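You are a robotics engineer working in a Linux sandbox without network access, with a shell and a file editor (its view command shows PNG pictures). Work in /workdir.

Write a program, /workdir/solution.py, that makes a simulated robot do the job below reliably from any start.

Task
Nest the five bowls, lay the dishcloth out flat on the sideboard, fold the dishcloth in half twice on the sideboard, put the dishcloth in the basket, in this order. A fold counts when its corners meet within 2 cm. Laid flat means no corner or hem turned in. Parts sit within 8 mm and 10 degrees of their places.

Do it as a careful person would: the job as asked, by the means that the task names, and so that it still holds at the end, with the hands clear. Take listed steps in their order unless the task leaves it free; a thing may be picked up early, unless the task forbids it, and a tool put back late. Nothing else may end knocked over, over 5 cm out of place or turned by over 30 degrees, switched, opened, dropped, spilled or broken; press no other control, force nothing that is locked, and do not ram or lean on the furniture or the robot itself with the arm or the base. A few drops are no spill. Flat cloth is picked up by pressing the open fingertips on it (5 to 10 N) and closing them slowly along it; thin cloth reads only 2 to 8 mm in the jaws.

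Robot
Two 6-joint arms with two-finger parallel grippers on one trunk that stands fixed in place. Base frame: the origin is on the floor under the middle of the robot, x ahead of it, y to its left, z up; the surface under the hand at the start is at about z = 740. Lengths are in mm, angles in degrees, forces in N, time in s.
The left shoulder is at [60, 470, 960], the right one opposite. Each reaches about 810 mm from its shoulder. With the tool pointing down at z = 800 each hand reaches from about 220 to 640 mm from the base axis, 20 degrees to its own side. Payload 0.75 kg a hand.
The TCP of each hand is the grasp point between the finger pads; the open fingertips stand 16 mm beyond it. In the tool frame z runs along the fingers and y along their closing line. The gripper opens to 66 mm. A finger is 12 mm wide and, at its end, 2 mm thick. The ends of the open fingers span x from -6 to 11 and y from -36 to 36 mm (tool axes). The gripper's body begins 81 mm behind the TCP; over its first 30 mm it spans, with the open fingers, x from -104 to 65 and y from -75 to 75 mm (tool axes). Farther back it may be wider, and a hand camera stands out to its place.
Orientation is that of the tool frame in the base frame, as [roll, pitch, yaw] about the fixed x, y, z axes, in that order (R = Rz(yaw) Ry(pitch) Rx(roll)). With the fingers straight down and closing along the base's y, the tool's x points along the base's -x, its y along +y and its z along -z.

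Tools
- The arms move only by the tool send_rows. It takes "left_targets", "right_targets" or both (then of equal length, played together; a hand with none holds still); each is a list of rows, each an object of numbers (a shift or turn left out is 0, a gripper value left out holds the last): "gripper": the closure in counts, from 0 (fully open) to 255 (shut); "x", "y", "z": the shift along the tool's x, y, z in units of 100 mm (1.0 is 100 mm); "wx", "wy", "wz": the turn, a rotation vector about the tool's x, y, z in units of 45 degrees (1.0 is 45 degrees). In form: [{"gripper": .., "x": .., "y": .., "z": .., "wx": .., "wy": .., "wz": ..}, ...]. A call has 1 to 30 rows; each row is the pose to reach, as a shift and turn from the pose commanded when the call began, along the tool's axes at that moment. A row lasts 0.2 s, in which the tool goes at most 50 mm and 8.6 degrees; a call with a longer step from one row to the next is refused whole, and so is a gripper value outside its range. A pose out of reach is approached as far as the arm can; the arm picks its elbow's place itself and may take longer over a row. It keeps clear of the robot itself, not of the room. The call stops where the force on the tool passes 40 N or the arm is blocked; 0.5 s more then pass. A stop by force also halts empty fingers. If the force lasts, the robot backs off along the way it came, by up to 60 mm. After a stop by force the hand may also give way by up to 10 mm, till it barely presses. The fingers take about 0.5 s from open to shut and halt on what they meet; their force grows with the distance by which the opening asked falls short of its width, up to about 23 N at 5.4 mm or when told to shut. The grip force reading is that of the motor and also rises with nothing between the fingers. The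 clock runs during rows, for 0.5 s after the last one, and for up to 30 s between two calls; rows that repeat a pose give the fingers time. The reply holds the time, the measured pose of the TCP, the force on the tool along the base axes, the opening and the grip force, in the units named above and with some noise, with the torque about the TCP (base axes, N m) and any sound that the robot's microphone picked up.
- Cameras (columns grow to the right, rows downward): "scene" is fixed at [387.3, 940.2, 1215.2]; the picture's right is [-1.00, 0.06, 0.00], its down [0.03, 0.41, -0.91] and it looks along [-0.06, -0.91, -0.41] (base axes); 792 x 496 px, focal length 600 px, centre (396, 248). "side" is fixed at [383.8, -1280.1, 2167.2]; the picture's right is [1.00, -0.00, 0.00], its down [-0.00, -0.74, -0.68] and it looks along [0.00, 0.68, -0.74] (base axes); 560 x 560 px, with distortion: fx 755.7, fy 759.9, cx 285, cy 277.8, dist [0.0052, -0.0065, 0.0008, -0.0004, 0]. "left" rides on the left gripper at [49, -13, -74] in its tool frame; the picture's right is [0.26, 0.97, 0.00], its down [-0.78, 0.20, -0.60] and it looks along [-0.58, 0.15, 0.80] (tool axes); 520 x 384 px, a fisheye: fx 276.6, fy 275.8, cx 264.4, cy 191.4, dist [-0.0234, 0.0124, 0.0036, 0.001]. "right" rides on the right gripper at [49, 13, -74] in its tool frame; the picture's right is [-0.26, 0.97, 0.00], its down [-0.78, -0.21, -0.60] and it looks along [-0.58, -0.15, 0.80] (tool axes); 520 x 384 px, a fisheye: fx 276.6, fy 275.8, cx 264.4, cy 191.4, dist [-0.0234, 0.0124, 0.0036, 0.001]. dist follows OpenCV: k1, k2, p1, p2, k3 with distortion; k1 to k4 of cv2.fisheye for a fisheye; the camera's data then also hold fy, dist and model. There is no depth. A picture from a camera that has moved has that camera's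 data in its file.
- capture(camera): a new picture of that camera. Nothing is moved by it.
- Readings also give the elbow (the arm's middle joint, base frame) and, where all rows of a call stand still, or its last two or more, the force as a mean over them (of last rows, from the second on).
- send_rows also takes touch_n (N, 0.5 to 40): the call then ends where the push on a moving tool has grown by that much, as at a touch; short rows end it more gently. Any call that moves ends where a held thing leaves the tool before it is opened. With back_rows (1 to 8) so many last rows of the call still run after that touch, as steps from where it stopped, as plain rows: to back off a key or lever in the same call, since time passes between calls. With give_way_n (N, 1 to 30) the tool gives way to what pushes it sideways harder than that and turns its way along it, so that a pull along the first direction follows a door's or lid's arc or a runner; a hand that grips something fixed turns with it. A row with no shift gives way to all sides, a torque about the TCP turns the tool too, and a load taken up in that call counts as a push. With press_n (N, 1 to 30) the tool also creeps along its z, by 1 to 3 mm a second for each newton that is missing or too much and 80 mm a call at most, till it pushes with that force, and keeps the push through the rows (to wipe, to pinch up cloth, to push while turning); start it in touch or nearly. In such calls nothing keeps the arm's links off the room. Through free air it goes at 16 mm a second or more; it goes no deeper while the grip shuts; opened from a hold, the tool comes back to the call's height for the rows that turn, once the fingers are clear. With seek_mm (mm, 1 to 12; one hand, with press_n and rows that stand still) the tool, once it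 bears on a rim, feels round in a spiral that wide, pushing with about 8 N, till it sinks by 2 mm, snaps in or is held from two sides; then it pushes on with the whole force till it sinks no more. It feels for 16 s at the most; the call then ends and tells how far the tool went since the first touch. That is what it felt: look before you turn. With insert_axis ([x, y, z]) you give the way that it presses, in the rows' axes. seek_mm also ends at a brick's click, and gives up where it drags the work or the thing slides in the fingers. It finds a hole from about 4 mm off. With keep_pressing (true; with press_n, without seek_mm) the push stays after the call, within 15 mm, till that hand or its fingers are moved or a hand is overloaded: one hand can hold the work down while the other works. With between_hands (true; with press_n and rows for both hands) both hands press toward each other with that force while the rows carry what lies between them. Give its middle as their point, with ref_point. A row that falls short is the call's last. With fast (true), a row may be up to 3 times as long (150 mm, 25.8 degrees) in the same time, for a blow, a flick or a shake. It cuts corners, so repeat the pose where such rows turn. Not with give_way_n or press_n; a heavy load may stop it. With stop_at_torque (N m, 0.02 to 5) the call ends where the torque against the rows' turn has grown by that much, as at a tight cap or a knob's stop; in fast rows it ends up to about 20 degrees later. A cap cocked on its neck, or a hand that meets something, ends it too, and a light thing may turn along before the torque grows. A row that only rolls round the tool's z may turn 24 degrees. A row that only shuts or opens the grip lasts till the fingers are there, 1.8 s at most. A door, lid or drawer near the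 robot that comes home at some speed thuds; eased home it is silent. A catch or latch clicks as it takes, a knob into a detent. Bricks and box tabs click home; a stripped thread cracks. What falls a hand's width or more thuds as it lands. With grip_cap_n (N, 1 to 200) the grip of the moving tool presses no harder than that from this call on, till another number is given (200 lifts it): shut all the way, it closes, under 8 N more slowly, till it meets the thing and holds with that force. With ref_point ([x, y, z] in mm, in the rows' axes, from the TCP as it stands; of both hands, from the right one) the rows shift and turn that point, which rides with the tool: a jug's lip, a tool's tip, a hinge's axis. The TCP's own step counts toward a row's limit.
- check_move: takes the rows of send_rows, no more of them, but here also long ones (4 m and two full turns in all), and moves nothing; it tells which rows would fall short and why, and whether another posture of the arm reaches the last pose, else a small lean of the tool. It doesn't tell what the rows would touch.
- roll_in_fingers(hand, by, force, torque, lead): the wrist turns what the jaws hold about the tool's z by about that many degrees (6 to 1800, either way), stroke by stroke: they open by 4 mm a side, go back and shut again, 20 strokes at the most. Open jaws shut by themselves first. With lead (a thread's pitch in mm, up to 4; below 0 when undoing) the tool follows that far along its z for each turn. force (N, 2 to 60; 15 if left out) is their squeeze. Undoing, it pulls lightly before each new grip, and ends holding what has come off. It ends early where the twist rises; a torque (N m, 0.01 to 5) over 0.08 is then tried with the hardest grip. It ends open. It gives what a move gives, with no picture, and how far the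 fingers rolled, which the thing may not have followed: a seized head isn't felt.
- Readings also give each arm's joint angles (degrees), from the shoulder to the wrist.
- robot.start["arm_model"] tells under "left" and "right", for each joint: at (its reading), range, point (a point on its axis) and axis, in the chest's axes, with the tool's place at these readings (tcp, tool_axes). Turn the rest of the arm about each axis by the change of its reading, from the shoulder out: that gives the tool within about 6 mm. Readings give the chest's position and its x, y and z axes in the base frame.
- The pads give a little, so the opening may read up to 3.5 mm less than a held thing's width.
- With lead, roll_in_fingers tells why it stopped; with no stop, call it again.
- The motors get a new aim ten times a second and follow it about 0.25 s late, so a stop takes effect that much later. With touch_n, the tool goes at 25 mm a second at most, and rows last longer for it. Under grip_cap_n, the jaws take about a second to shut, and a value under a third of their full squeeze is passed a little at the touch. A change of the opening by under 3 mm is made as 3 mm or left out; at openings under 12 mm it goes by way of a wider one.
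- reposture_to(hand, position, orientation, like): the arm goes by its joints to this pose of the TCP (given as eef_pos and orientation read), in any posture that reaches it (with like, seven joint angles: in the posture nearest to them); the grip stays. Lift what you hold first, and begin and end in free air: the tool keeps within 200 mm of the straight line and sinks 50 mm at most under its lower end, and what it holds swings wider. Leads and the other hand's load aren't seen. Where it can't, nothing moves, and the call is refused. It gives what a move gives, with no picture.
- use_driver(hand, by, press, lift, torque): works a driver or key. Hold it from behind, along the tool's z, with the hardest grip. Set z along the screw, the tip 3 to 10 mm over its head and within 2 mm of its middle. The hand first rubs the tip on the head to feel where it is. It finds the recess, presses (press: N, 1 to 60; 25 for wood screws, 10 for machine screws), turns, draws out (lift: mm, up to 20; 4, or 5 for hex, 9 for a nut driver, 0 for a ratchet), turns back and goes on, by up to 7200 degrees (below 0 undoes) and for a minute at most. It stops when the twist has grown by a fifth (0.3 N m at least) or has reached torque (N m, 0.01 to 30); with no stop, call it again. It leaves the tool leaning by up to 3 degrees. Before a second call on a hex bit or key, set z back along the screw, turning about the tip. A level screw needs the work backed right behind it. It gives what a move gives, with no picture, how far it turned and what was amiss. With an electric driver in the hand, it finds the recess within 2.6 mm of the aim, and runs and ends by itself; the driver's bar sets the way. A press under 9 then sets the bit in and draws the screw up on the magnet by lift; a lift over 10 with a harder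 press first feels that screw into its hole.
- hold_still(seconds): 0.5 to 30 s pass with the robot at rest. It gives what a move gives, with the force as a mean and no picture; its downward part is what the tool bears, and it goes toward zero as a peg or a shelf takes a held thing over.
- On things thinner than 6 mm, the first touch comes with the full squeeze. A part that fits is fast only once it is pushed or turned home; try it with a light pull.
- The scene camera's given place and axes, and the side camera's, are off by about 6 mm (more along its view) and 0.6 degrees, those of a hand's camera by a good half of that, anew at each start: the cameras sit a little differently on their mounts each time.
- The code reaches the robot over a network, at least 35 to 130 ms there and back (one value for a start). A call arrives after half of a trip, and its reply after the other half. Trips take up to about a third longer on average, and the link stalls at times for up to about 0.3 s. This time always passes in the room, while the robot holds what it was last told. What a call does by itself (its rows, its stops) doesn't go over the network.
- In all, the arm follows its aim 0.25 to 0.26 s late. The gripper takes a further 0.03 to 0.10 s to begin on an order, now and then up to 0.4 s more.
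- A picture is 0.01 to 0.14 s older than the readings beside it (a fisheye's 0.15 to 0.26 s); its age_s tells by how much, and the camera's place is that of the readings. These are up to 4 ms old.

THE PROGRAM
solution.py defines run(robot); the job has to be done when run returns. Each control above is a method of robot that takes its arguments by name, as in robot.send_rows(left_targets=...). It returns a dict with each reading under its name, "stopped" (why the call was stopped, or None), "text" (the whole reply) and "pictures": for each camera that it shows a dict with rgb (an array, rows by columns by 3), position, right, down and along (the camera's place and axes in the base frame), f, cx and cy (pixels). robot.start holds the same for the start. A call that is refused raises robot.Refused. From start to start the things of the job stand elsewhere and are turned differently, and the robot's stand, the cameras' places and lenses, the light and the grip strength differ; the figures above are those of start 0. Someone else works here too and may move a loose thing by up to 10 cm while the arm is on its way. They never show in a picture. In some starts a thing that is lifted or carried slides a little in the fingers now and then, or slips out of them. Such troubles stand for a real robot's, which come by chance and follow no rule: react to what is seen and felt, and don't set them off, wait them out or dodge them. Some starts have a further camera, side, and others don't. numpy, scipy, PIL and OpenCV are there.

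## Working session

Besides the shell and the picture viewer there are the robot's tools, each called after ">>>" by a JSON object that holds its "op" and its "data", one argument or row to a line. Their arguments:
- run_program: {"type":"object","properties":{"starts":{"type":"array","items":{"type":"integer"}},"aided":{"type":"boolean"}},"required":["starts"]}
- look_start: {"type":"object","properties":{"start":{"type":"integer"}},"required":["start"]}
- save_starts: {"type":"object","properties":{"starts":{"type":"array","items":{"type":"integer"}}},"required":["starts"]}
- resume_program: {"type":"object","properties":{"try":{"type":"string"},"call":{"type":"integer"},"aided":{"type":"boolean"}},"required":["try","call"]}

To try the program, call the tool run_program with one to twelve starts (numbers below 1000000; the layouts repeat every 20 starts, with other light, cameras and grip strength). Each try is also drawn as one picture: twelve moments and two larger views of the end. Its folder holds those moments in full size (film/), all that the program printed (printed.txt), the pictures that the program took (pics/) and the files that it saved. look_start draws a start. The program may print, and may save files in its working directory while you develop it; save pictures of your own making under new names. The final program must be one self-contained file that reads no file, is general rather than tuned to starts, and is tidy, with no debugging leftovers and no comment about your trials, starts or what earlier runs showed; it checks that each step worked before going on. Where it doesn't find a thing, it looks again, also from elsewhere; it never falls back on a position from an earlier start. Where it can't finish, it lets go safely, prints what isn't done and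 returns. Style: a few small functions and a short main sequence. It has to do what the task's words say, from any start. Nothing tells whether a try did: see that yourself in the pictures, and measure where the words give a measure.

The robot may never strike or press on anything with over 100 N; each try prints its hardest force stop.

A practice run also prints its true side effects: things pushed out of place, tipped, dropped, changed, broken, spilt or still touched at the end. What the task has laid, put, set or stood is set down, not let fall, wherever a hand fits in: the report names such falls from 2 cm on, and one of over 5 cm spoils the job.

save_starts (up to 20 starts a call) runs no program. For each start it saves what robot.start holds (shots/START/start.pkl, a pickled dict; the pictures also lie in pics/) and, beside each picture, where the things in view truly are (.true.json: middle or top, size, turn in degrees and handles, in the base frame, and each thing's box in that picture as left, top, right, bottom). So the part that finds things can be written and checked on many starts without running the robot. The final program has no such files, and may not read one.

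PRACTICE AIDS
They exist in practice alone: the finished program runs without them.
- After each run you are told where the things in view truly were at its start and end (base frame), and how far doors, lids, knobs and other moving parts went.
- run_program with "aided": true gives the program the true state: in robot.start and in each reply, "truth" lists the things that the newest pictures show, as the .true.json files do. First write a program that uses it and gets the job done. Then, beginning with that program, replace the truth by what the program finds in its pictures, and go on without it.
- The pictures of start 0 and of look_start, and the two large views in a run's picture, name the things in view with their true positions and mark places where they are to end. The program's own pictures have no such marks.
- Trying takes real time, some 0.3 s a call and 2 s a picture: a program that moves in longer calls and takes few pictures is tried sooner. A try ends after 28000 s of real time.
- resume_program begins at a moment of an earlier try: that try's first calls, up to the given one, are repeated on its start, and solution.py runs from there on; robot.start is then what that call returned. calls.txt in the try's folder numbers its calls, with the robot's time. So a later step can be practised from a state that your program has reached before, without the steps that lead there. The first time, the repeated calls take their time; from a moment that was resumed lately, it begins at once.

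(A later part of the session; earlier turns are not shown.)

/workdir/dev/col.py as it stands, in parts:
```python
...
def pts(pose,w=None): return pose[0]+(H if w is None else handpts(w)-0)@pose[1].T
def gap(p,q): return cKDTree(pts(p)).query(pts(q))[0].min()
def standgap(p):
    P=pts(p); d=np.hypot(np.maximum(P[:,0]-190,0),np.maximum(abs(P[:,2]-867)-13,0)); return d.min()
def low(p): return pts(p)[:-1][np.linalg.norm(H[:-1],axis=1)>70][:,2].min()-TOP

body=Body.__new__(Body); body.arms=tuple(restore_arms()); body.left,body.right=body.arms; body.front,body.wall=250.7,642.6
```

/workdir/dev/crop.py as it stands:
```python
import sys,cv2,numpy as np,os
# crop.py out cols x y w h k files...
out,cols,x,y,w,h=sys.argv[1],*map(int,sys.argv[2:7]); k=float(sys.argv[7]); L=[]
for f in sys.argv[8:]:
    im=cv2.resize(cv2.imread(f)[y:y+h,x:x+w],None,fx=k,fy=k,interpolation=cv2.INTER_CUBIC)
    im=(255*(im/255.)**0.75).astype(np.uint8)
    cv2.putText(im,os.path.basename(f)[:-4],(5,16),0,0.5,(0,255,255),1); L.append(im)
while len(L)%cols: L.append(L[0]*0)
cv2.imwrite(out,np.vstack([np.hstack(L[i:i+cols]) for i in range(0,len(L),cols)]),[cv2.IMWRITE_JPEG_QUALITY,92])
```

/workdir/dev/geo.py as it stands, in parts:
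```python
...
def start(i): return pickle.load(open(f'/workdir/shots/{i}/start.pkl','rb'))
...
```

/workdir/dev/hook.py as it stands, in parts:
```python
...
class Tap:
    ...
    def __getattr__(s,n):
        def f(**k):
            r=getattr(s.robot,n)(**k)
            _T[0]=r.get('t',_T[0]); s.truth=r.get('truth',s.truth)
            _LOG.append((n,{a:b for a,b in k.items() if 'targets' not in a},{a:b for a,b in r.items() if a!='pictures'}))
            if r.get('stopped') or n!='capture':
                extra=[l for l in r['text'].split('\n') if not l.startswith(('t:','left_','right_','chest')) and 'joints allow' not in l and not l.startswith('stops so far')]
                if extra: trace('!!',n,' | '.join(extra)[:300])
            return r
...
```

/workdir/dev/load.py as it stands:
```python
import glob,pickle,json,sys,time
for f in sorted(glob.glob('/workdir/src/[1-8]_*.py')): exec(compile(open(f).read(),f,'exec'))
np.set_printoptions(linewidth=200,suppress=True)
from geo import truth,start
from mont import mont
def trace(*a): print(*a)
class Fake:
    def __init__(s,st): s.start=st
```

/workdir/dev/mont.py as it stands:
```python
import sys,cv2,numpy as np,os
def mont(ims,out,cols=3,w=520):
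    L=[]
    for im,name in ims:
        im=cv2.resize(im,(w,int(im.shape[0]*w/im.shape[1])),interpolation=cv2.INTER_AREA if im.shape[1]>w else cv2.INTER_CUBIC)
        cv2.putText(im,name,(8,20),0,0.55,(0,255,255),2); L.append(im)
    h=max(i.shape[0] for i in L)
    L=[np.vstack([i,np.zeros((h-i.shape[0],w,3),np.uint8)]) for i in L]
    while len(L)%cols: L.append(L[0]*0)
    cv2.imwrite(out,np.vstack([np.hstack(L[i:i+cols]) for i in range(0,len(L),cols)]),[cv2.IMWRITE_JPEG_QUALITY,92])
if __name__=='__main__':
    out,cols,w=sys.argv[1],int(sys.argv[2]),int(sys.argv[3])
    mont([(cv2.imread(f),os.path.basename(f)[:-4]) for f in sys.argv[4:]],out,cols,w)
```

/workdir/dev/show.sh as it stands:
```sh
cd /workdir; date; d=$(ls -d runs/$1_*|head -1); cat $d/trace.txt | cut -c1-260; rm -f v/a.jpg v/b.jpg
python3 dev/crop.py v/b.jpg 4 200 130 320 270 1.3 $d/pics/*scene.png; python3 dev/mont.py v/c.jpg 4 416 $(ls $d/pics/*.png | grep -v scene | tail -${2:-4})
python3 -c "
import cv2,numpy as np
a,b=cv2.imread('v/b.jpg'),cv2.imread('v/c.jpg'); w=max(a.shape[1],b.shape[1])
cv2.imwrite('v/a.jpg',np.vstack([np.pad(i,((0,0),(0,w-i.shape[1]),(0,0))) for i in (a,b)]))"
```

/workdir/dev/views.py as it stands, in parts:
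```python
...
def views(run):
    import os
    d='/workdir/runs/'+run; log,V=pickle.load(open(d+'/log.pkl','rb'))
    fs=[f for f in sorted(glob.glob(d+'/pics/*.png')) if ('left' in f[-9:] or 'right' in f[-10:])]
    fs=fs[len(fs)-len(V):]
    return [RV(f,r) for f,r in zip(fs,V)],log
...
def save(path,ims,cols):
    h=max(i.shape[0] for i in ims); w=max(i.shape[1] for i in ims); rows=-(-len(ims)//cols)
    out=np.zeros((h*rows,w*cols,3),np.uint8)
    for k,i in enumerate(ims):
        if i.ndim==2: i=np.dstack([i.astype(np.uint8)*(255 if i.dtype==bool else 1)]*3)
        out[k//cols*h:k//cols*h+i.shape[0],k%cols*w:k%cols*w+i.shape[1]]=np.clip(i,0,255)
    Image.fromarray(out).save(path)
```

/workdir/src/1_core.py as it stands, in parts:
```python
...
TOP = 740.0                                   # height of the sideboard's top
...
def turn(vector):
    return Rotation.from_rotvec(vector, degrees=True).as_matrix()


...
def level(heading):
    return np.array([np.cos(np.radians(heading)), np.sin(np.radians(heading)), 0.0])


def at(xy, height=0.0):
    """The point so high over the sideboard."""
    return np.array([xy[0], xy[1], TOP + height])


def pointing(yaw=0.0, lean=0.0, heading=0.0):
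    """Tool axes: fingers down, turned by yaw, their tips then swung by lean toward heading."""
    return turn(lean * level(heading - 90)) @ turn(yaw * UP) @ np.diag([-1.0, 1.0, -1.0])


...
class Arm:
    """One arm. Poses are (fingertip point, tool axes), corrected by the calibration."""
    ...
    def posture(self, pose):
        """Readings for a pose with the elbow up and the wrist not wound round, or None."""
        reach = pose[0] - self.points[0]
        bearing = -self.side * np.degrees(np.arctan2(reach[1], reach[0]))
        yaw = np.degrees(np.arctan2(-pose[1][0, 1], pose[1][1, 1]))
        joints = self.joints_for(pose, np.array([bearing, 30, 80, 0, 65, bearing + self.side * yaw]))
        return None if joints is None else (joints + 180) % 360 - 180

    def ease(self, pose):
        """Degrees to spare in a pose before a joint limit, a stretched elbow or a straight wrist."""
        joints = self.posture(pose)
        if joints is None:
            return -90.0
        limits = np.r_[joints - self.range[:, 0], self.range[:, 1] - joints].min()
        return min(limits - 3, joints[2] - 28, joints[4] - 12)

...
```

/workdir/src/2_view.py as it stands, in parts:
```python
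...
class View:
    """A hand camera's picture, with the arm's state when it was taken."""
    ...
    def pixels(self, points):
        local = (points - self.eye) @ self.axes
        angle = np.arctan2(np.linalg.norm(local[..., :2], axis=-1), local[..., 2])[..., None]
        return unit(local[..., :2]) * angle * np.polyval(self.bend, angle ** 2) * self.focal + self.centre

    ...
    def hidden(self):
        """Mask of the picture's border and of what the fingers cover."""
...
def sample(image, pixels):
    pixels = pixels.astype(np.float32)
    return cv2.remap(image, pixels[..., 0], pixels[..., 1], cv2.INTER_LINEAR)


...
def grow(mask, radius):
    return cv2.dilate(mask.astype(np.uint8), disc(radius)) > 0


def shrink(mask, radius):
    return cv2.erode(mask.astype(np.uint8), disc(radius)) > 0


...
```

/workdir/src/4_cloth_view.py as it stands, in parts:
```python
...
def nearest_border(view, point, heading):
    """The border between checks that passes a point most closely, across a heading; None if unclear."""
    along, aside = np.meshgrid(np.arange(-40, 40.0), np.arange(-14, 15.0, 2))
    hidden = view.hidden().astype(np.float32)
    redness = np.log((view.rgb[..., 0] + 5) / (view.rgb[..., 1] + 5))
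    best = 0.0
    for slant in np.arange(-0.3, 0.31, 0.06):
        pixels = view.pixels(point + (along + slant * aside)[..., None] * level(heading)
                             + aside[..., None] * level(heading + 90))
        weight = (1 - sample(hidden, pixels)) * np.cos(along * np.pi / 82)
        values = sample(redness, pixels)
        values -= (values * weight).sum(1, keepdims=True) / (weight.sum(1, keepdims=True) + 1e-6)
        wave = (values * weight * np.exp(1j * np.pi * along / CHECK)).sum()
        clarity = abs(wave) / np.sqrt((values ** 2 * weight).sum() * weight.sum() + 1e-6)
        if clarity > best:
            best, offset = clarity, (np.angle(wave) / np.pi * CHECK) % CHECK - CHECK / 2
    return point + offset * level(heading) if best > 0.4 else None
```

```bash
cd /workdir && sh dev/show.sh 064 4
```

```text
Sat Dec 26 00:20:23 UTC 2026
344 #227 border [0.  0.1 0. ]
350 #232 press 1 [([-0.4, 0.9, -0.2], np.float64(4.2), np.float64(4.3), np.float64(-0.05))]
352 #233 closed [35.0] [[-6.0, -13.0], [-5.0, 17.0], [-5.0, 18.0], [-6.0, -15.0]] [np.float64(4.8)]
354 #234 hover ('r', [434.3, -30.5, 744.9], [-1.7, 0.4, -7.6], [7.3, 8.5, 0.1], 35.3)
361 #235 shut [4.0] [[-8.0, -21.0], [-5.0, 20.0], [-5.0, 21.0], [-9.0, -32.0]] [np.float64(-3.6)]
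366 #239 up spread 84.5 mean [491. -36. 781.] [[15, -2, -3], [-40, -12, -25], [26, -32, 20], [-1, 46, 7]] 951.0 0.11
366 #240 checkpoint up
370 #241 hang spread 74.3 mean [ 543. -162.  768.] [[10, -16, -2], [-10, 40, -20], [-34, -13, 10], [33, -12, 12]] 944.0 0.08
373 #244 base spread 70.0 mean [ 521. -166.  742.] [[24, -16, -1], [-1, 38, 0], [-45, -4, -1], [23, -18, 1]] 899.0 0.11
375 #246 mid spread 65.6 mean [ 522. -167.  742.] [[23, -16, 0], [1, 39, 0], [-42, -7, 0], [19, -17, 2]] 841.0 0.18
378 #248 low spread 60.4 mean [ 512. -160.  742.] [[21, -12, -1], [3, 34, -1], [-35, -12, 0], [12, -10, 3]] 786.0 0.25
378 #248 low ('r', [377.1, -107.5, 755.3], [2.1, 2.5, 1.3], [1.0, 0.7, 2.4], 3.8)
383 #253 released spread 60.6 mean [ 514. -160.  742.] [[21, -11, -1], [2, 35, -1], [-35, -13, -1], [12, -10, 3]] 786.0 0.27
387 #256 [[360.0, -40.0, 748.0], [355.0, -167.0, 748.0], [535.0, -171.0, 741.0], [515.0, -25.0, 741.0]]
387 #256 checkpoint fold2
```

View /workdir/v/a.jpg

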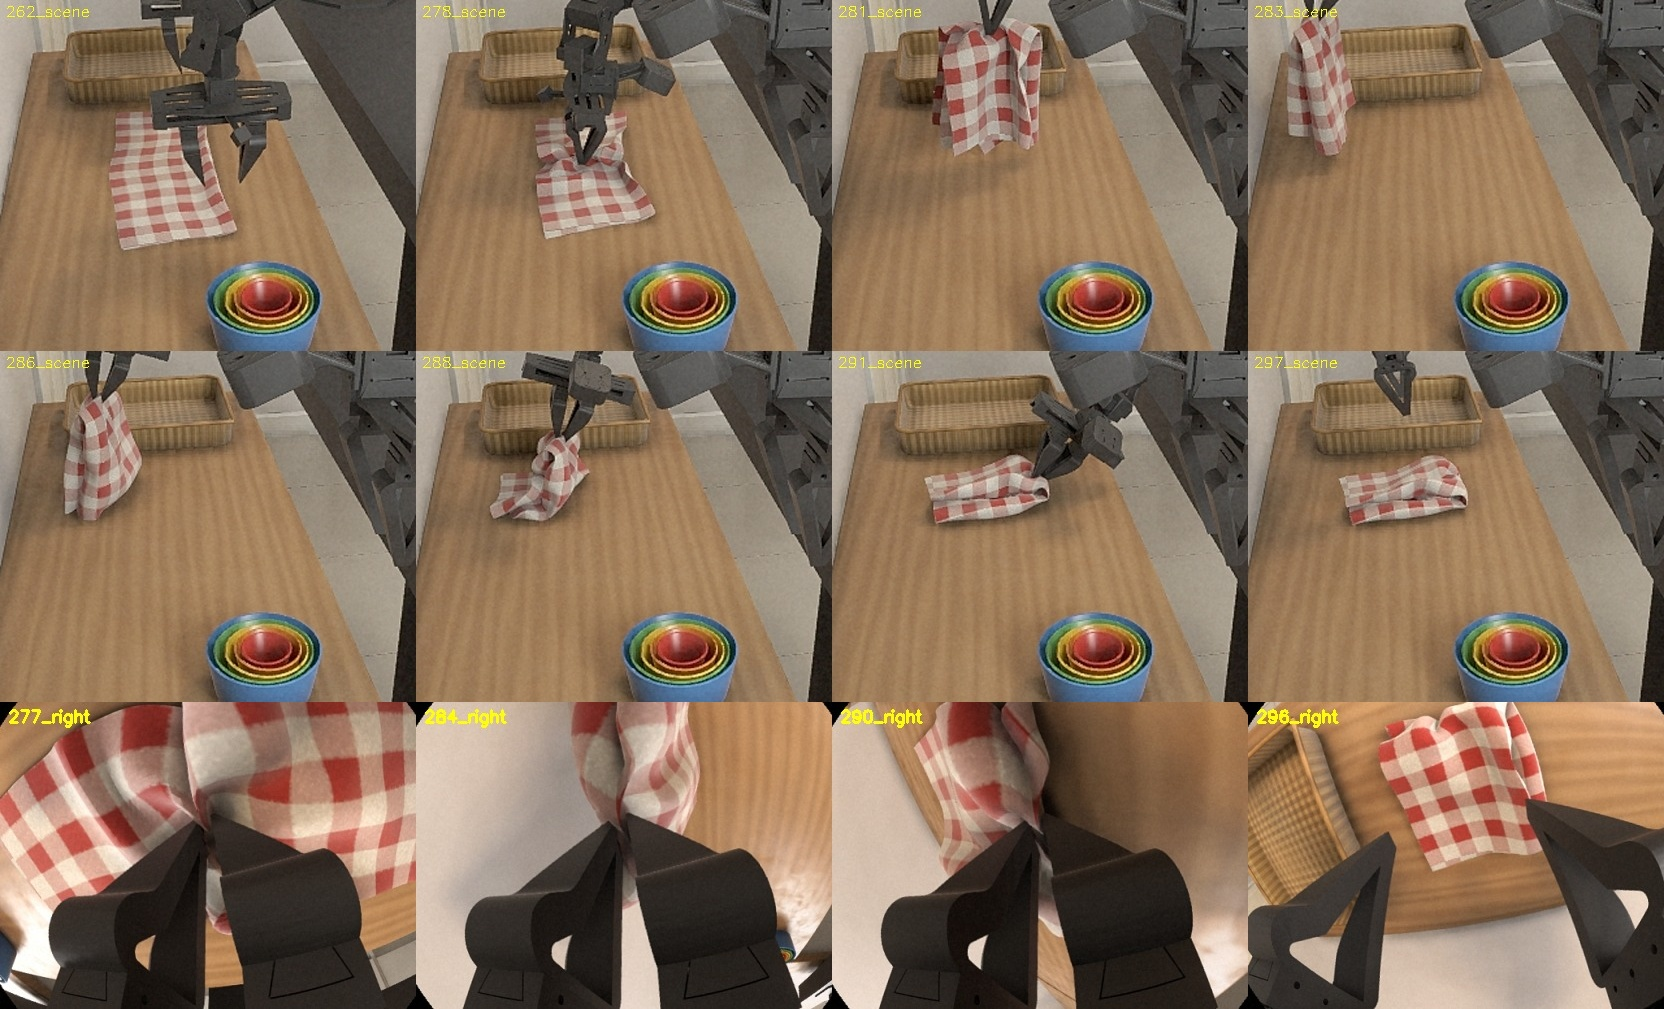

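```bash
cd /workdir/dev; cat > e4.py <<'E'
from col import *
L,R=body.arms
def show(l,P): print(l,[round(a.ease(P[a])) for a in (L,R)],'gap',round(gap(P[L],P[R])),'stand',round(min(standgap(p) for p in P.values())),'low',round(min(low(p) for p in P.values())),'wall',round(642-max(pts(p)[:,0].max() for p in P.values())),[a.posture(P[a])[[3,5]].round().tolist() if a.posture(P[a]) is not None else None for a in (L,R)])
for X,roll in ((345,28),(350,30),(355,33),(360,35)):
    show(('f1',X,roll),{a:(at((X,-50+a.side*161),9),turn([0,-roll,0])@pointing(-90*a.side,8,-90*a.side)) for a in (L,R)})
show('f1 hang',{a:(at((500,-50+a.side*161),145),turn([0,-10,0])@pointing(-90*a.side,8,-90*a.side)) for a in (L,R)})
def pair(c,h,ang,ll,lr,roll=0,w=48):
    d=w*level(ang)[:2]; spin=turn([0,-roll,0]); c=np.array(c,float)
    return {R:(at(c+d,h),spin@pointing(ang,-lr,ang)),L:(at(c-d,h),spin@pointing(ang,ll,ang))}
for c in ((400,-50),(410,-50),(405,-35)):
  for ang in (0,-10,-20):
    for ll,lr in ((30,0),(35,-5)):
      show(('pinch',c,ang,ll,lr),pair(c,5,ang,ll,lr))
show('up',pair((400,-50),190,0,33,-3)); show('up15',pair((400,-50),190,-15,33,0))
show('45',pair((400,-35),195,-45,32,5)); show('70',pair((430,-20),195,-70,30,12))
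for ll,lr in ((25,15),(30,15),(25,25)):
  for x,h,r in ((540,186,12),(535,170,14),(505,150,16),(440,85,25),(385,28,36),(365,12,36)):
    show((x,h,r,ll,lr),pair((x,0),h,-90,ll,lr,r))
E
timeout 550 python3 e4.py
```

```text
('f1', 345, 28) [12, 4] gap 135 stand 36 low 40 wall 266 [[-57.0, 20.0], [-91.0, 47.0]]
('f1', 350, 30) [12, 6] gap 135 stand 34 low 37 wall 265 [[-63.0, 25.0], [-97.0, 53.0]]
('f1', 355, 33) [14, 9] gap 135 stand 28 low 32 wall 265 [[-71.0, 33.0], [-105.0, 61.0]]
('f1', 360, 35) [15, 11] gap 135 stand 25 low 28 wall 264 [[-76.0, 38.0], [-109.0, 66.0]]
f1 hang [30, 41] gap 135 stand 233 low 199 wall 81 [[-0.0, -51.0], [2.0, -62.0]]
('pinch', (400, -50), 0, 30, 0) [9, 7] gap 19 stand 37 low 39 wall 84 [[-34.0, 88.0], [0.0, 47.0]]
('pinch', (400, -50), 0, 35, -5) [9, 10] gap 18 stand 19 low 31 wall 94 [[-41.0, 94.0], [-4.0, 50.0]]
('pinch', (400, -50), -10, 30, 0) [14, 9] gap 19 stand 39 low 39 wall 83 [[-36.0, 81.0], [0.0, 56.0]]
('pinch', (400, -50), -10, 35, -5) [14, 11] gap 18 stand 21 low 31 wall 92 [[-44.0, 90.0], [-5.0, 60.0]]
('pinch', (400, -50), -20, 30, 0) [18, 11] gap 19 stand 44 low 39 wall 86 [[-36.0, 73.0], [0.0, 66.0]]
('pinch', (400, -50), -20, 35, -5) [18, 12] gap 18 stand 27 low 31 wall 95 [[-47.0, 84.0], [-5.0, 70.0]]
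('pinch', (410, -50), 0, 30, 0) [8, 5] gap 19 stand 45 low 39 wall 74 [[-34.0, 86.0], [0.0, 46.0]]
('pinch', (410, -50), 0, 35, -5) [9, 8] gap 18 stand 27 low 31 wall 84 [[-41.0, 92.0], [-4.0, 49.0]]
('pinch', (410, -50), -10, 30, 0) [13, 7] gap 19 stand 47 low 39 wall 73 [[-35.0, 80.0], [0.0, 56.0]]
('pinch', (410, -50), -10, 35, -5) [14, 10] gap 18 stand 30 low 31 wall 82 [[-44.0, 88.0], [-5.0, 59.0]]
('pinch', (410, -50), -20, 30, 0) [17, 9] gap 19 stand 53 low 39 wall 76 [[-36.0, 71.0], [0.0, 65.0]]
('pinch', (410, -50), -20, 35, -5) [18, 11] gap 18 stand 36 low 31 wall 85 [[-47.0, 82.0], [-5.0, 69.0]]
('pinch', (405, -35), 0, 30, 0) [12, 2] gap 19 stand 41 low 39 wall 80 [[-35.0, 89.0], [0.0, 48.0]]
('pinch', (405, -35), 0, 35, -5) [12, 6] gap 18 stand 23 low 31 wall 89 [[-42.0, 95.0], [-4.0, 50.0]]
('pinch', (405, -35), -10, 30, 0) [16, 4] gap 19 stand 43 low 39 wall 78 [[-37.0, 82.0], [0.0, 57.0]]
('pinch', (405, -35), -10, 35, -5) [17, 7] gap 18 stand 25 low 31 wall 87 [[-46.0, 91.0], [-5.0, 60.0]]
('pinch', (405, -35), -20, 30, 0) [20, 7] gap 19 stand 48 low 39 wall 81 [[-38.0, 74.0], [0.0, 67.0]]
('pinch', (405, -35), -20, 35, -5) [20, 9] gap 18 stand 31 low 31 wall 90 [[-50.0, 86.0], [-5.0, 70.0]]
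up [23, 4] gap 19 stand 104 low 219 wall 90 [[-32.0, 76.0], [-2.0, 48.0]]
up15 [33, 7] gap 27 stand 102 low 219 wall 84 [[-30.0, 65.0], [0.0, 61.0]]
45 [29, 17] gap 28 stand 124 low 226 wall 104 [[-12.0, 22.0], [5.0, 90.0]]
70 [35, 22] gap 28 stand 169 low 229 wall 103 [[15.0, -30.0], [11.0, 111.0]]
(540, 186, 12, 25, 15) [21, 8] gap 19 stand 279 low 221 wall 41 [[14.0, -59.0], [4.0, 128.0]]
(535, 170, 14, 25, 15) [25, 18] gap 19 stand 267 low 204 wall 49 [[14.0, -60.0], [3.0, 128.0]]
(505, 150, 16, 25, 15) [30, 27] gap 19 stand 231 low 183 wall 81 [[13.0, -60.0], [1.0, 131.0]]
(440, 85, 25, 25, 15) [6, 18] gap 19 stand 132 low 107 wall 159 [[-1.0, -46.0], [-18.0, 151.0]]
(385, 28, 36, 25, 15) [2, 11] gap 19 stand 52 low 32 wall 231 [[-113.0, 69.0], [-74.0, -148.0]]
(365, 12, 36, 25, 15) [5, 11] gap 19 stand 27 low 16 wall 251 [[-120.0, 78.0], [-80.0, -139.0]]
(540, 186, 12, 30, 15) [25, 8] gap 31 stand 278 low 214 wall 40 [[21.0, -65.0], [4.0, 128.0]]
(535, 170, 14, 30, 15) [27, 18] gap 31 stand 267 low 196 wall 47 [[21.0, -66.0], [3.0, 128.0]]
(505, 150, 16, 30, 15) [30, 27] gap 31 stand 231 low 175 wall 80 [[21.0, -68.0], [1.0, 131.0]]
(440, 85, 25, 30, 15) [1, 18] gap 31 stand 132 low 102 wall 157 [[20.0, -68.0], [-18.0, 151.0]]
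(385, 28, 36, 30, 15) [-27, 11] gap 31 stand 52 low 27 wall 228 [[35.0, -81.0], [-74.0, -148.0]]
(365, 12, 36, 30, 15) [6, 11] gap 31 stand 27 low 11 wall 248 [[-146.0, 102.0], [-80.0, -139.0]]
(540, 186, 12, 25, 25) [21, 23] gap 36 stand 278 low 221 wall 40 [[14.0, -59.0], [15.0, 120.0]]
(535, 170, 14, 25, 25) [25, 26] gap 36 stand 267 low 204 wall 48 [[14.0, -60.0], [14.0, 119.0]]
(505, 150, 16, 25, 25) [30, 31] gap 36 stand 231 low 183 wall 80 [[13.0, -60.0], [13.0, 119.0]]
(440, 85, 25, 25, 25) [6, 5] gap 36 stand 132 low 104 wall 158 [[-1.0, -46.0], [0.0, 132.0]]
(385, 28, 36, 25, 25) [2, 2] gap 36 stand 52 low 29 wall 229 [[-113.0, 69.0], [-118.0, -107.0]]
(365, 12, 36, 25, 25) [5, 5] gap 36 stand 27 low 13 wall 249 [[-120.0, 78.0], [-124.0, -98.0]]
```

```bash
cd /workdir/dev && cat views.py; cat > e5.py <<'E'
from col import *
L,R=body.arms
def show(l,P): print(l,[round(a.ease(P[a])) for a in (L,R)],'gap',round(gap(P[L],P[R])),'stand',round(min(standgap(p) for p in P.values())),'low',round(min(low(p) for p in P.values())),[a.posture(P[a])[[3,5]].round().tolist() if a.posture(P[a]) is not None else None for a in (L,R)])
def pair(c,h,ang,ll,lr,roll=0,w=48):
    d=w*level(ang)[:2]; spin=turn([0,roll,0]); c=np.array(c,float)
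    return {R:(at(c+d,h),spin@pointing(ang,-lr,ang)),L:(at(c-d,h),spin@pointing(ang,ll,ang))}
show('45',pair((380,-35),195,-45,30,10)); show('70',pair((320,-20),195,-70,28,20))
for Y in (-10,):
 for ll,lr in ((25,22),):
  for x,h,r in ((232,195,0),(232,125,0),(290,75,15),(340,35,25),(420,12,25),(440,12,20),(440,12,25),(440,12,30),(425,12,35)):
    show((x,h,r,ll,lr),pair((x,Y),h,-90,ll,lr,r))
E
timeout 550 python3 e5.py
cat > c7.py <<'E'
from load import *
import pickle
for s in range(20):
    st=pickle.load(open(f'/workdir/shots/{s}/start.pkl','rb')); out=[]
    for n in ('right','left'):
        a=Arm(n,st); v=View(st['pictures'][n],a)
        l=np.log(v.rgb+4); A=l[...,0]-l[...,1]; B=l[...,1]-l[...,2]
        g=np.stack(np.meshgrid(np.arange(370,480,2.),np.arange(-90,40,2.)),-1); p=v.pixels(np.dstack([g,np.full(g.shape[:2],750.)]))
        ok=sample((~v.hidden()).astype('f4'),p)>.9
        a_,b_=sample(A,p)[ok],sample(B,p)[ok]
        g=np.stack(np.meshgrid(np.arange(290,600,2.),np.arange(-220,-180,2.) if n=='right' else np.arange(100,400,4.)),-1); p=v.pixels(np.dstack([g,np.full(g.shape[:2],740.)])); ok=sample((~v.hidden()).astype('f4'),p)>.9
        if len(a_)>50: out.append((n[0],np.percentile(a_,[10,50,90]).round(2).tolist(),np.percentile(b_,[10,50,90]).round(2).tolist(),'wood',np.median(sample(A,p)[ok]).round(2),np.percentile(sample(B,p)[ok],[20,50]).round(2).tolist()))
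    print(s,str(out[:1]).replace('np.float32',''))
E
python3 c7.py
```

```text
"""load the views of a run: views(run) -> list of View-like"""
from load import *
from PIL import Image
class RV(View):
    def __init__(s,path,rec):
        pic=json.load(open(path[:-4]+'.json')); pic=pic.get('camera_data',pic); pic['rgb']=np.array(Image.open(path).convert('RGB'))
        s.path=path; s.raw=pic['rgb']; s.rec=rec
        class A: pass
        a=A(); a.joints=rec[2]; a.width=rec[3]; a.name=rec[1]; a.side=1 if rec[1]=='left' else -1
        View.__init__(s,pic,a)
    def place(s): s.eye,s.axes,s.tool=s.rec[4:7]
def views(run):
    import os
    d='/workdir/runs/'+run; log,V=pickle.load(open(d+'/log.pkl','rb'))
    fs=[f for f in sorted(glob.glob(d+'/pics/*.png')) if ('left' in f[-9:] or 'right' in f[-10:])]
    fs=fs[len(fs)-len(V):]
    return [RV(f,r) for f,r in zip(fs,V)],log
def topview(v,x0=240,x1=650,y0=-300,y1=200,h=1,res=1.0,img=None):
    X,Y=np.meshgrid(np.arange(x1,x0,-res),np.arange(y1,y0,-res),indexing='ij')
    P=np.stack([X,Y,np.full(X.shape,TOP+h)],-1)
    return sample(v.raw if img is None else img,v.pixels(P))
def save(path,ims,cols):
    h=max(i.shape[0] for i in ims); w=max(i.shape[1] for i in ims); rows=-(-len(ims)//cols)
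    out=np.zeros((h*rows,w*cols,3),np.uint8)
    for k,i in enumerate(ims):
        if i.ndim==2: i=np.dstack([i.astype(np.uint8)*(255 if i.dtype==bool else 1)]*3)
        out[k//cols*h:k//cols*h+i.shape[0],k%cols*w:k%cols*w+i.shape[1]]=np.clip(i,0,255)
    Image.fromarray(out).save(path)
45 [32, 25] gap 26 stand 114 low 229 [[-12.0, 24.0], [10.0, 89.0]]
70 [29, 46] gap 34 stand 108 low 232 [[8.0, -15.0], [19.0, 111.0]]
(232, 195, 0, 25, 22) [34, 27] gap 30 stand 65 low 237 [[15.0, -35.0], [14.0, 145.0]]
(232, 125, 0, 25, 22) [22, 24] gap 30 stand 26 low 167 [[20.0, -41.0], [17.0, 140.0]]
(290, 75, 15, 25, 22) [36, 37] gap 30 stand 44 low 108 [[37.0, -60.0], [35.0, 120.0]]
(340, 35, 25, 25, 22) [21, 23] gap 30 stand 107 low 57 [[41.0, -63.0], [38.0, 116.0]]
(420, 12, 25, 25, 22) [7, 9] gap 30 stand 188 low 34 [[37.0, -61.0], [34.0, 118.0]]
(440, 12, 20, 25, 22) [7, 9] gap 30 stand 201 low 42 [[34.0, -61.0], [32.0, 117.0]]
(440, 12, 25, 25, 22) [3, 5] gap 30 stand 208 low 34 [[36.0, -59.0], [33.0, 119.0]]
(440, 12, 30, 25, 22) [-3, 1] gap 30 stand 215 low 26 [[38.0, -55.0], [35.0, 122.0]]
(425, 12, 35, 25, 22) [-4, 0] gap 30 stand 208 low 18 [[40.0, -54.0], [38.0, 123.0]]
0 [('r', [0.11, 0.27, 0.76], [0.02, 0.05, 0.09], 'wood', (0.32), [0.32, 0.34])]
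1 [('r', [0.17, 0.31, 0.64], [0.16, 0.19, 0.22], 'wood', (0.35), [0.43, 0.45])]
2 [('r', [0.08, 0.23, 0.72], [0.01, 0.04, 0.07], 'wood', (0.27), [0.29, 0.31])]
3 [('r', [0.15, 0.29, 0.78], [0.15, 0.17, 0.2], 'wood', (0.34), [0.41, 0.43])]
4 [('r', [0.08, 0.22, 0.73], [0.04, 0.08, 0.11], 'wood', (0.26), [0.33, 0.34])]
5 [('r', [0.08, 0.22, 0.61], [0.03, 0.06, 0.08], 'wood', (0.28), [0.33, 0.36])]
6 [('r', [0.07, 0.21, 0.69], [0.09, 0.11, 0.15], 'wood', (0.25), [0.31, 0.35])]
7 [('r', [0.13, 0.28, 0.73], [0.09, 0.13, 0.17], 'wood', (0.31), [0.39, 0.41])]
8 [('r', [0.15, 0.3, 0.79], [0.13, 0.15, 0.19], 'wood', (0.34), [0.42, 0.44])]
9 [('r', [-0.02, 0.11, 0.5], [-0.01, 0.01, 0.02], 'wood', (0.16), [0.27, 0.28])]
10 [('r', [0.06, 0.2, 0.7], [-0.01, 0.02, 0.04], 'wood', (0.23), [0.28, 0.29])]
11 [('r', [0.18, 0.32, 0.76], [0.08, 0.1, 0.13], 'wood', (0.37), [0.4, 0.41])]
12 [('r', [0.14, 0.29, 0.84], [0.08, 0.1, 0.13], 'wood', (0.33), [0.37, 0.38])]
13 [('r', [0.09, 0.21, 0.54], [0.08, 0.1, 0.12], 'wood', (0.25), [0.35, 0.36])]
14 [('r', [0.14, 0.29, 0.75], [0.14, 0.16, 0.19], 'wood', (0.32), [0.39, 0.41])]
15 [('r', [0.1, 0.24, 0.62], [0.07, 0.08, 0.11], 'wood', (0.29), [0.31, 0.34])]
16 [('r', [0.1, 0.24, 0.62], [0.08, 0.1, 0.12], 'wood', (0.31), [0.37, 0.4])]
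17 [('r', [0.12, 0.27, 0.75], [0.11, 0.13, 0.15], 'wood', (0.3), [0.36, 0.37])]
18 [('r', [0.16, 0.29, 0.75], [0.11, 0.16, 0.22], 'wood', (0.32), [0.41, 0.42])]
19 [('r', [0.1, 0.24, 0.66], [0.09, 0.11, 0.13], 'wood', (0.3), [0.37, 0.38])]
```

```bash
cd /workdir && cat >> src/4_cloth_view.py <<'E'


class Plan:
    """A view laid out on a level just over the sideboard, a pixel to the mm, and the cloth in it."""
    LOW, SIZE = np.array([200, -500]), (450, 940)

    def __init__(self, view, body, nest, height=3.0):
        self.view, self.height = view, height
        xy = np.moveaxis(np.indices(self.SIZE), 0, -1) + self.LOW
        pixels = view.pixels(np.dstack([xy, np.full(self.SIZE, TOP + height)]))
        self.seen = sample((~view.hidden()).astype(np.float32), pixels) > 0.9
        logs = np.log(sample(view.rgb, pixels) + 4)
        self.redness, warmth = logs[..., 0] - logs[..., 1], logs[..., 1] - logs[..., 2]
        board = (self.seen & (xy[..., 0] > body.front + 3) & (xy[..., 0] < body.wall - 3)
                 & (np.linalg.norm(xy - nest[:2], axis=-1) > 60))
        checks = shrink(board & (self.redness - warmth > 0.36), 2)
        self.cloth = np.zeros(self.SIZE, bool)
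        if checks.sum() > 500:
            cool = board & (warmth < np.median(warmth[checks]) + 0.14)
            near = cv2.distanceTransform((~checks).astype(np.uint8), cv2.DIST_L2, 3) < 42
            _, labels = cv2.connectedComponents(grow(shrink(cool & near, 2), 2).astype(np.uint8))
            self.cloth = labels == np.bincount(labels[checks], minlength=2)[1:].argmax() + 1
        self.points = np.argwhere(self.cloth) + self.LOW

    def probe(self, image, points):
        return sample(image.astype(np.float32), (points[..., :2] - self.LOW)[..., ::-1])

    def edge(self, point, heading):
        """Where the cloth ends on the way from a point of it toward a heading."""
        along, aside = np.meshgrid(np.arange(0, 220.0), np.arange(-12, 13.0, 3))
        band = point + along[..., None] * level(heading) + aside[..., None] * level(heading + 90)
        return point + np.median(self.probe(self.cloth, band).sum(1)) * level(heading)

    def corner(self, heading):
        """The cloth's outermost point toward a heading."""
        reach = self.points @ level(heading)[:2]
        return at(self.points[reach > reach.max() - 2].mean(0) + 2 * level(heading)[:2], self.height)
E
cd dev; cat > c8.py <<'E'
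from views import *
class B: front,wall=250.7,642.6
ims=[]
for run,ks in (('036_start18',(-1,-2,-4,0)),('063_start18',(-1,-2,-3,0)),('064_start18',(-1,)),('058_start18',(-1,)),('005_start0',(-1,)),('007_start0',(-1,))):
    V,log=views(run)
    for k in ks:
        v=V[k]; t=time.time(); p=Plan(v,B,np.array([360,320,0.])); t=time.time()-t
        xy=np.moveaxis(np.indices(p.SIZE),0,-1)+p.LOW; im=sample(v.raw,v.pixels(np.dstack([xy,np.full(p.SIZE,743.)]))).copy()
        im[p.cloth&~shrink(p.cloth,1)]=(0,0,255)
        if len(p.points):
            C=[p.corner(h) for h in (135,-135,-45,45)]; print(run,k,round(t,2),np.round(C)[:,:2].tolist())
            for c in C: cv2.circle(im,tuple(int(x) for x in (c[:2]-p.LOW)[::-1]),4,(0,255,0),1)
        ims.append(im[::-1,::-1][:,160:710])
save('/workdir/v/a.jpg',ims,3)
E
python3 c8.py; grep view ../runs/036*/trace.txt
```

```text
036_start18 -1 0.11 [[286.0, 187.0], [282.0, -174.0], [558.0, -173.0], [559.0, 124.0]]
036_start18 -2 0.07 [[419.0, 178.0], [282.0, -175.0], [558.0, -99.0], [508.0, 136.0]]
036_start18 -4 0.07 [[278.0, 179.0], [382.0, -136.0], [556.0, -143.0], [551.0, 88.0]]
036_start18 0 0.07 [[362.0, 79.0], [357.0, -121.0], [457.0, -127.0], [508.0, 69.0]]
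063_start18 -1 0.07 [[357.0, 149.0], [357.0, -207.0], [452.0, -205.0], [464.0, 149.0]]
063_start18 -2 0.06 [[375.0, 150.0], [360.0, -209.0], [497.0, -208.0], [485.0, 149.0]]
063_start18 -3 0.06 [[359.0, 142.0], [375.0, -152.0], [500.0, -164.0], [496.0, 151.0]]
063_start18 0 0.06 [[286.0, 186.0], [282.0, -173.0], [557.0, -172.0], [558.0, 123.0]]
064_start18 -1 0.06 [[369.0, -30.0], [354.0, -166.0], [536.0, -167.0], [540.0, -42.0]]
058_start18 -1 0.07 [[341.0, -32.0], [324.0, -180.0], [513.0, -181.0], [524.0, -44.0]]
005_start0 -1 0.06 [[337.0, 95.0], [353.0, -138.0], [535.0, -106.0], [516.0, 66.0]]
007_start0 -1 0.07 [[279.0, 148.0], [270.0, -205.0], [552.0, -206.0], [541.0, 117.0]]
250 #172 CLOTH view ([[277, 170, 743], [282, -175, 741], [484, -227, 741], [553, 126, 741]], 763.0, 0.91)
290 #199 CLOTH view ([[281, 182, 744], [283, -177, 741], [560, -178, 741], [557, 180, 741]], 744.0, 1.0)
```

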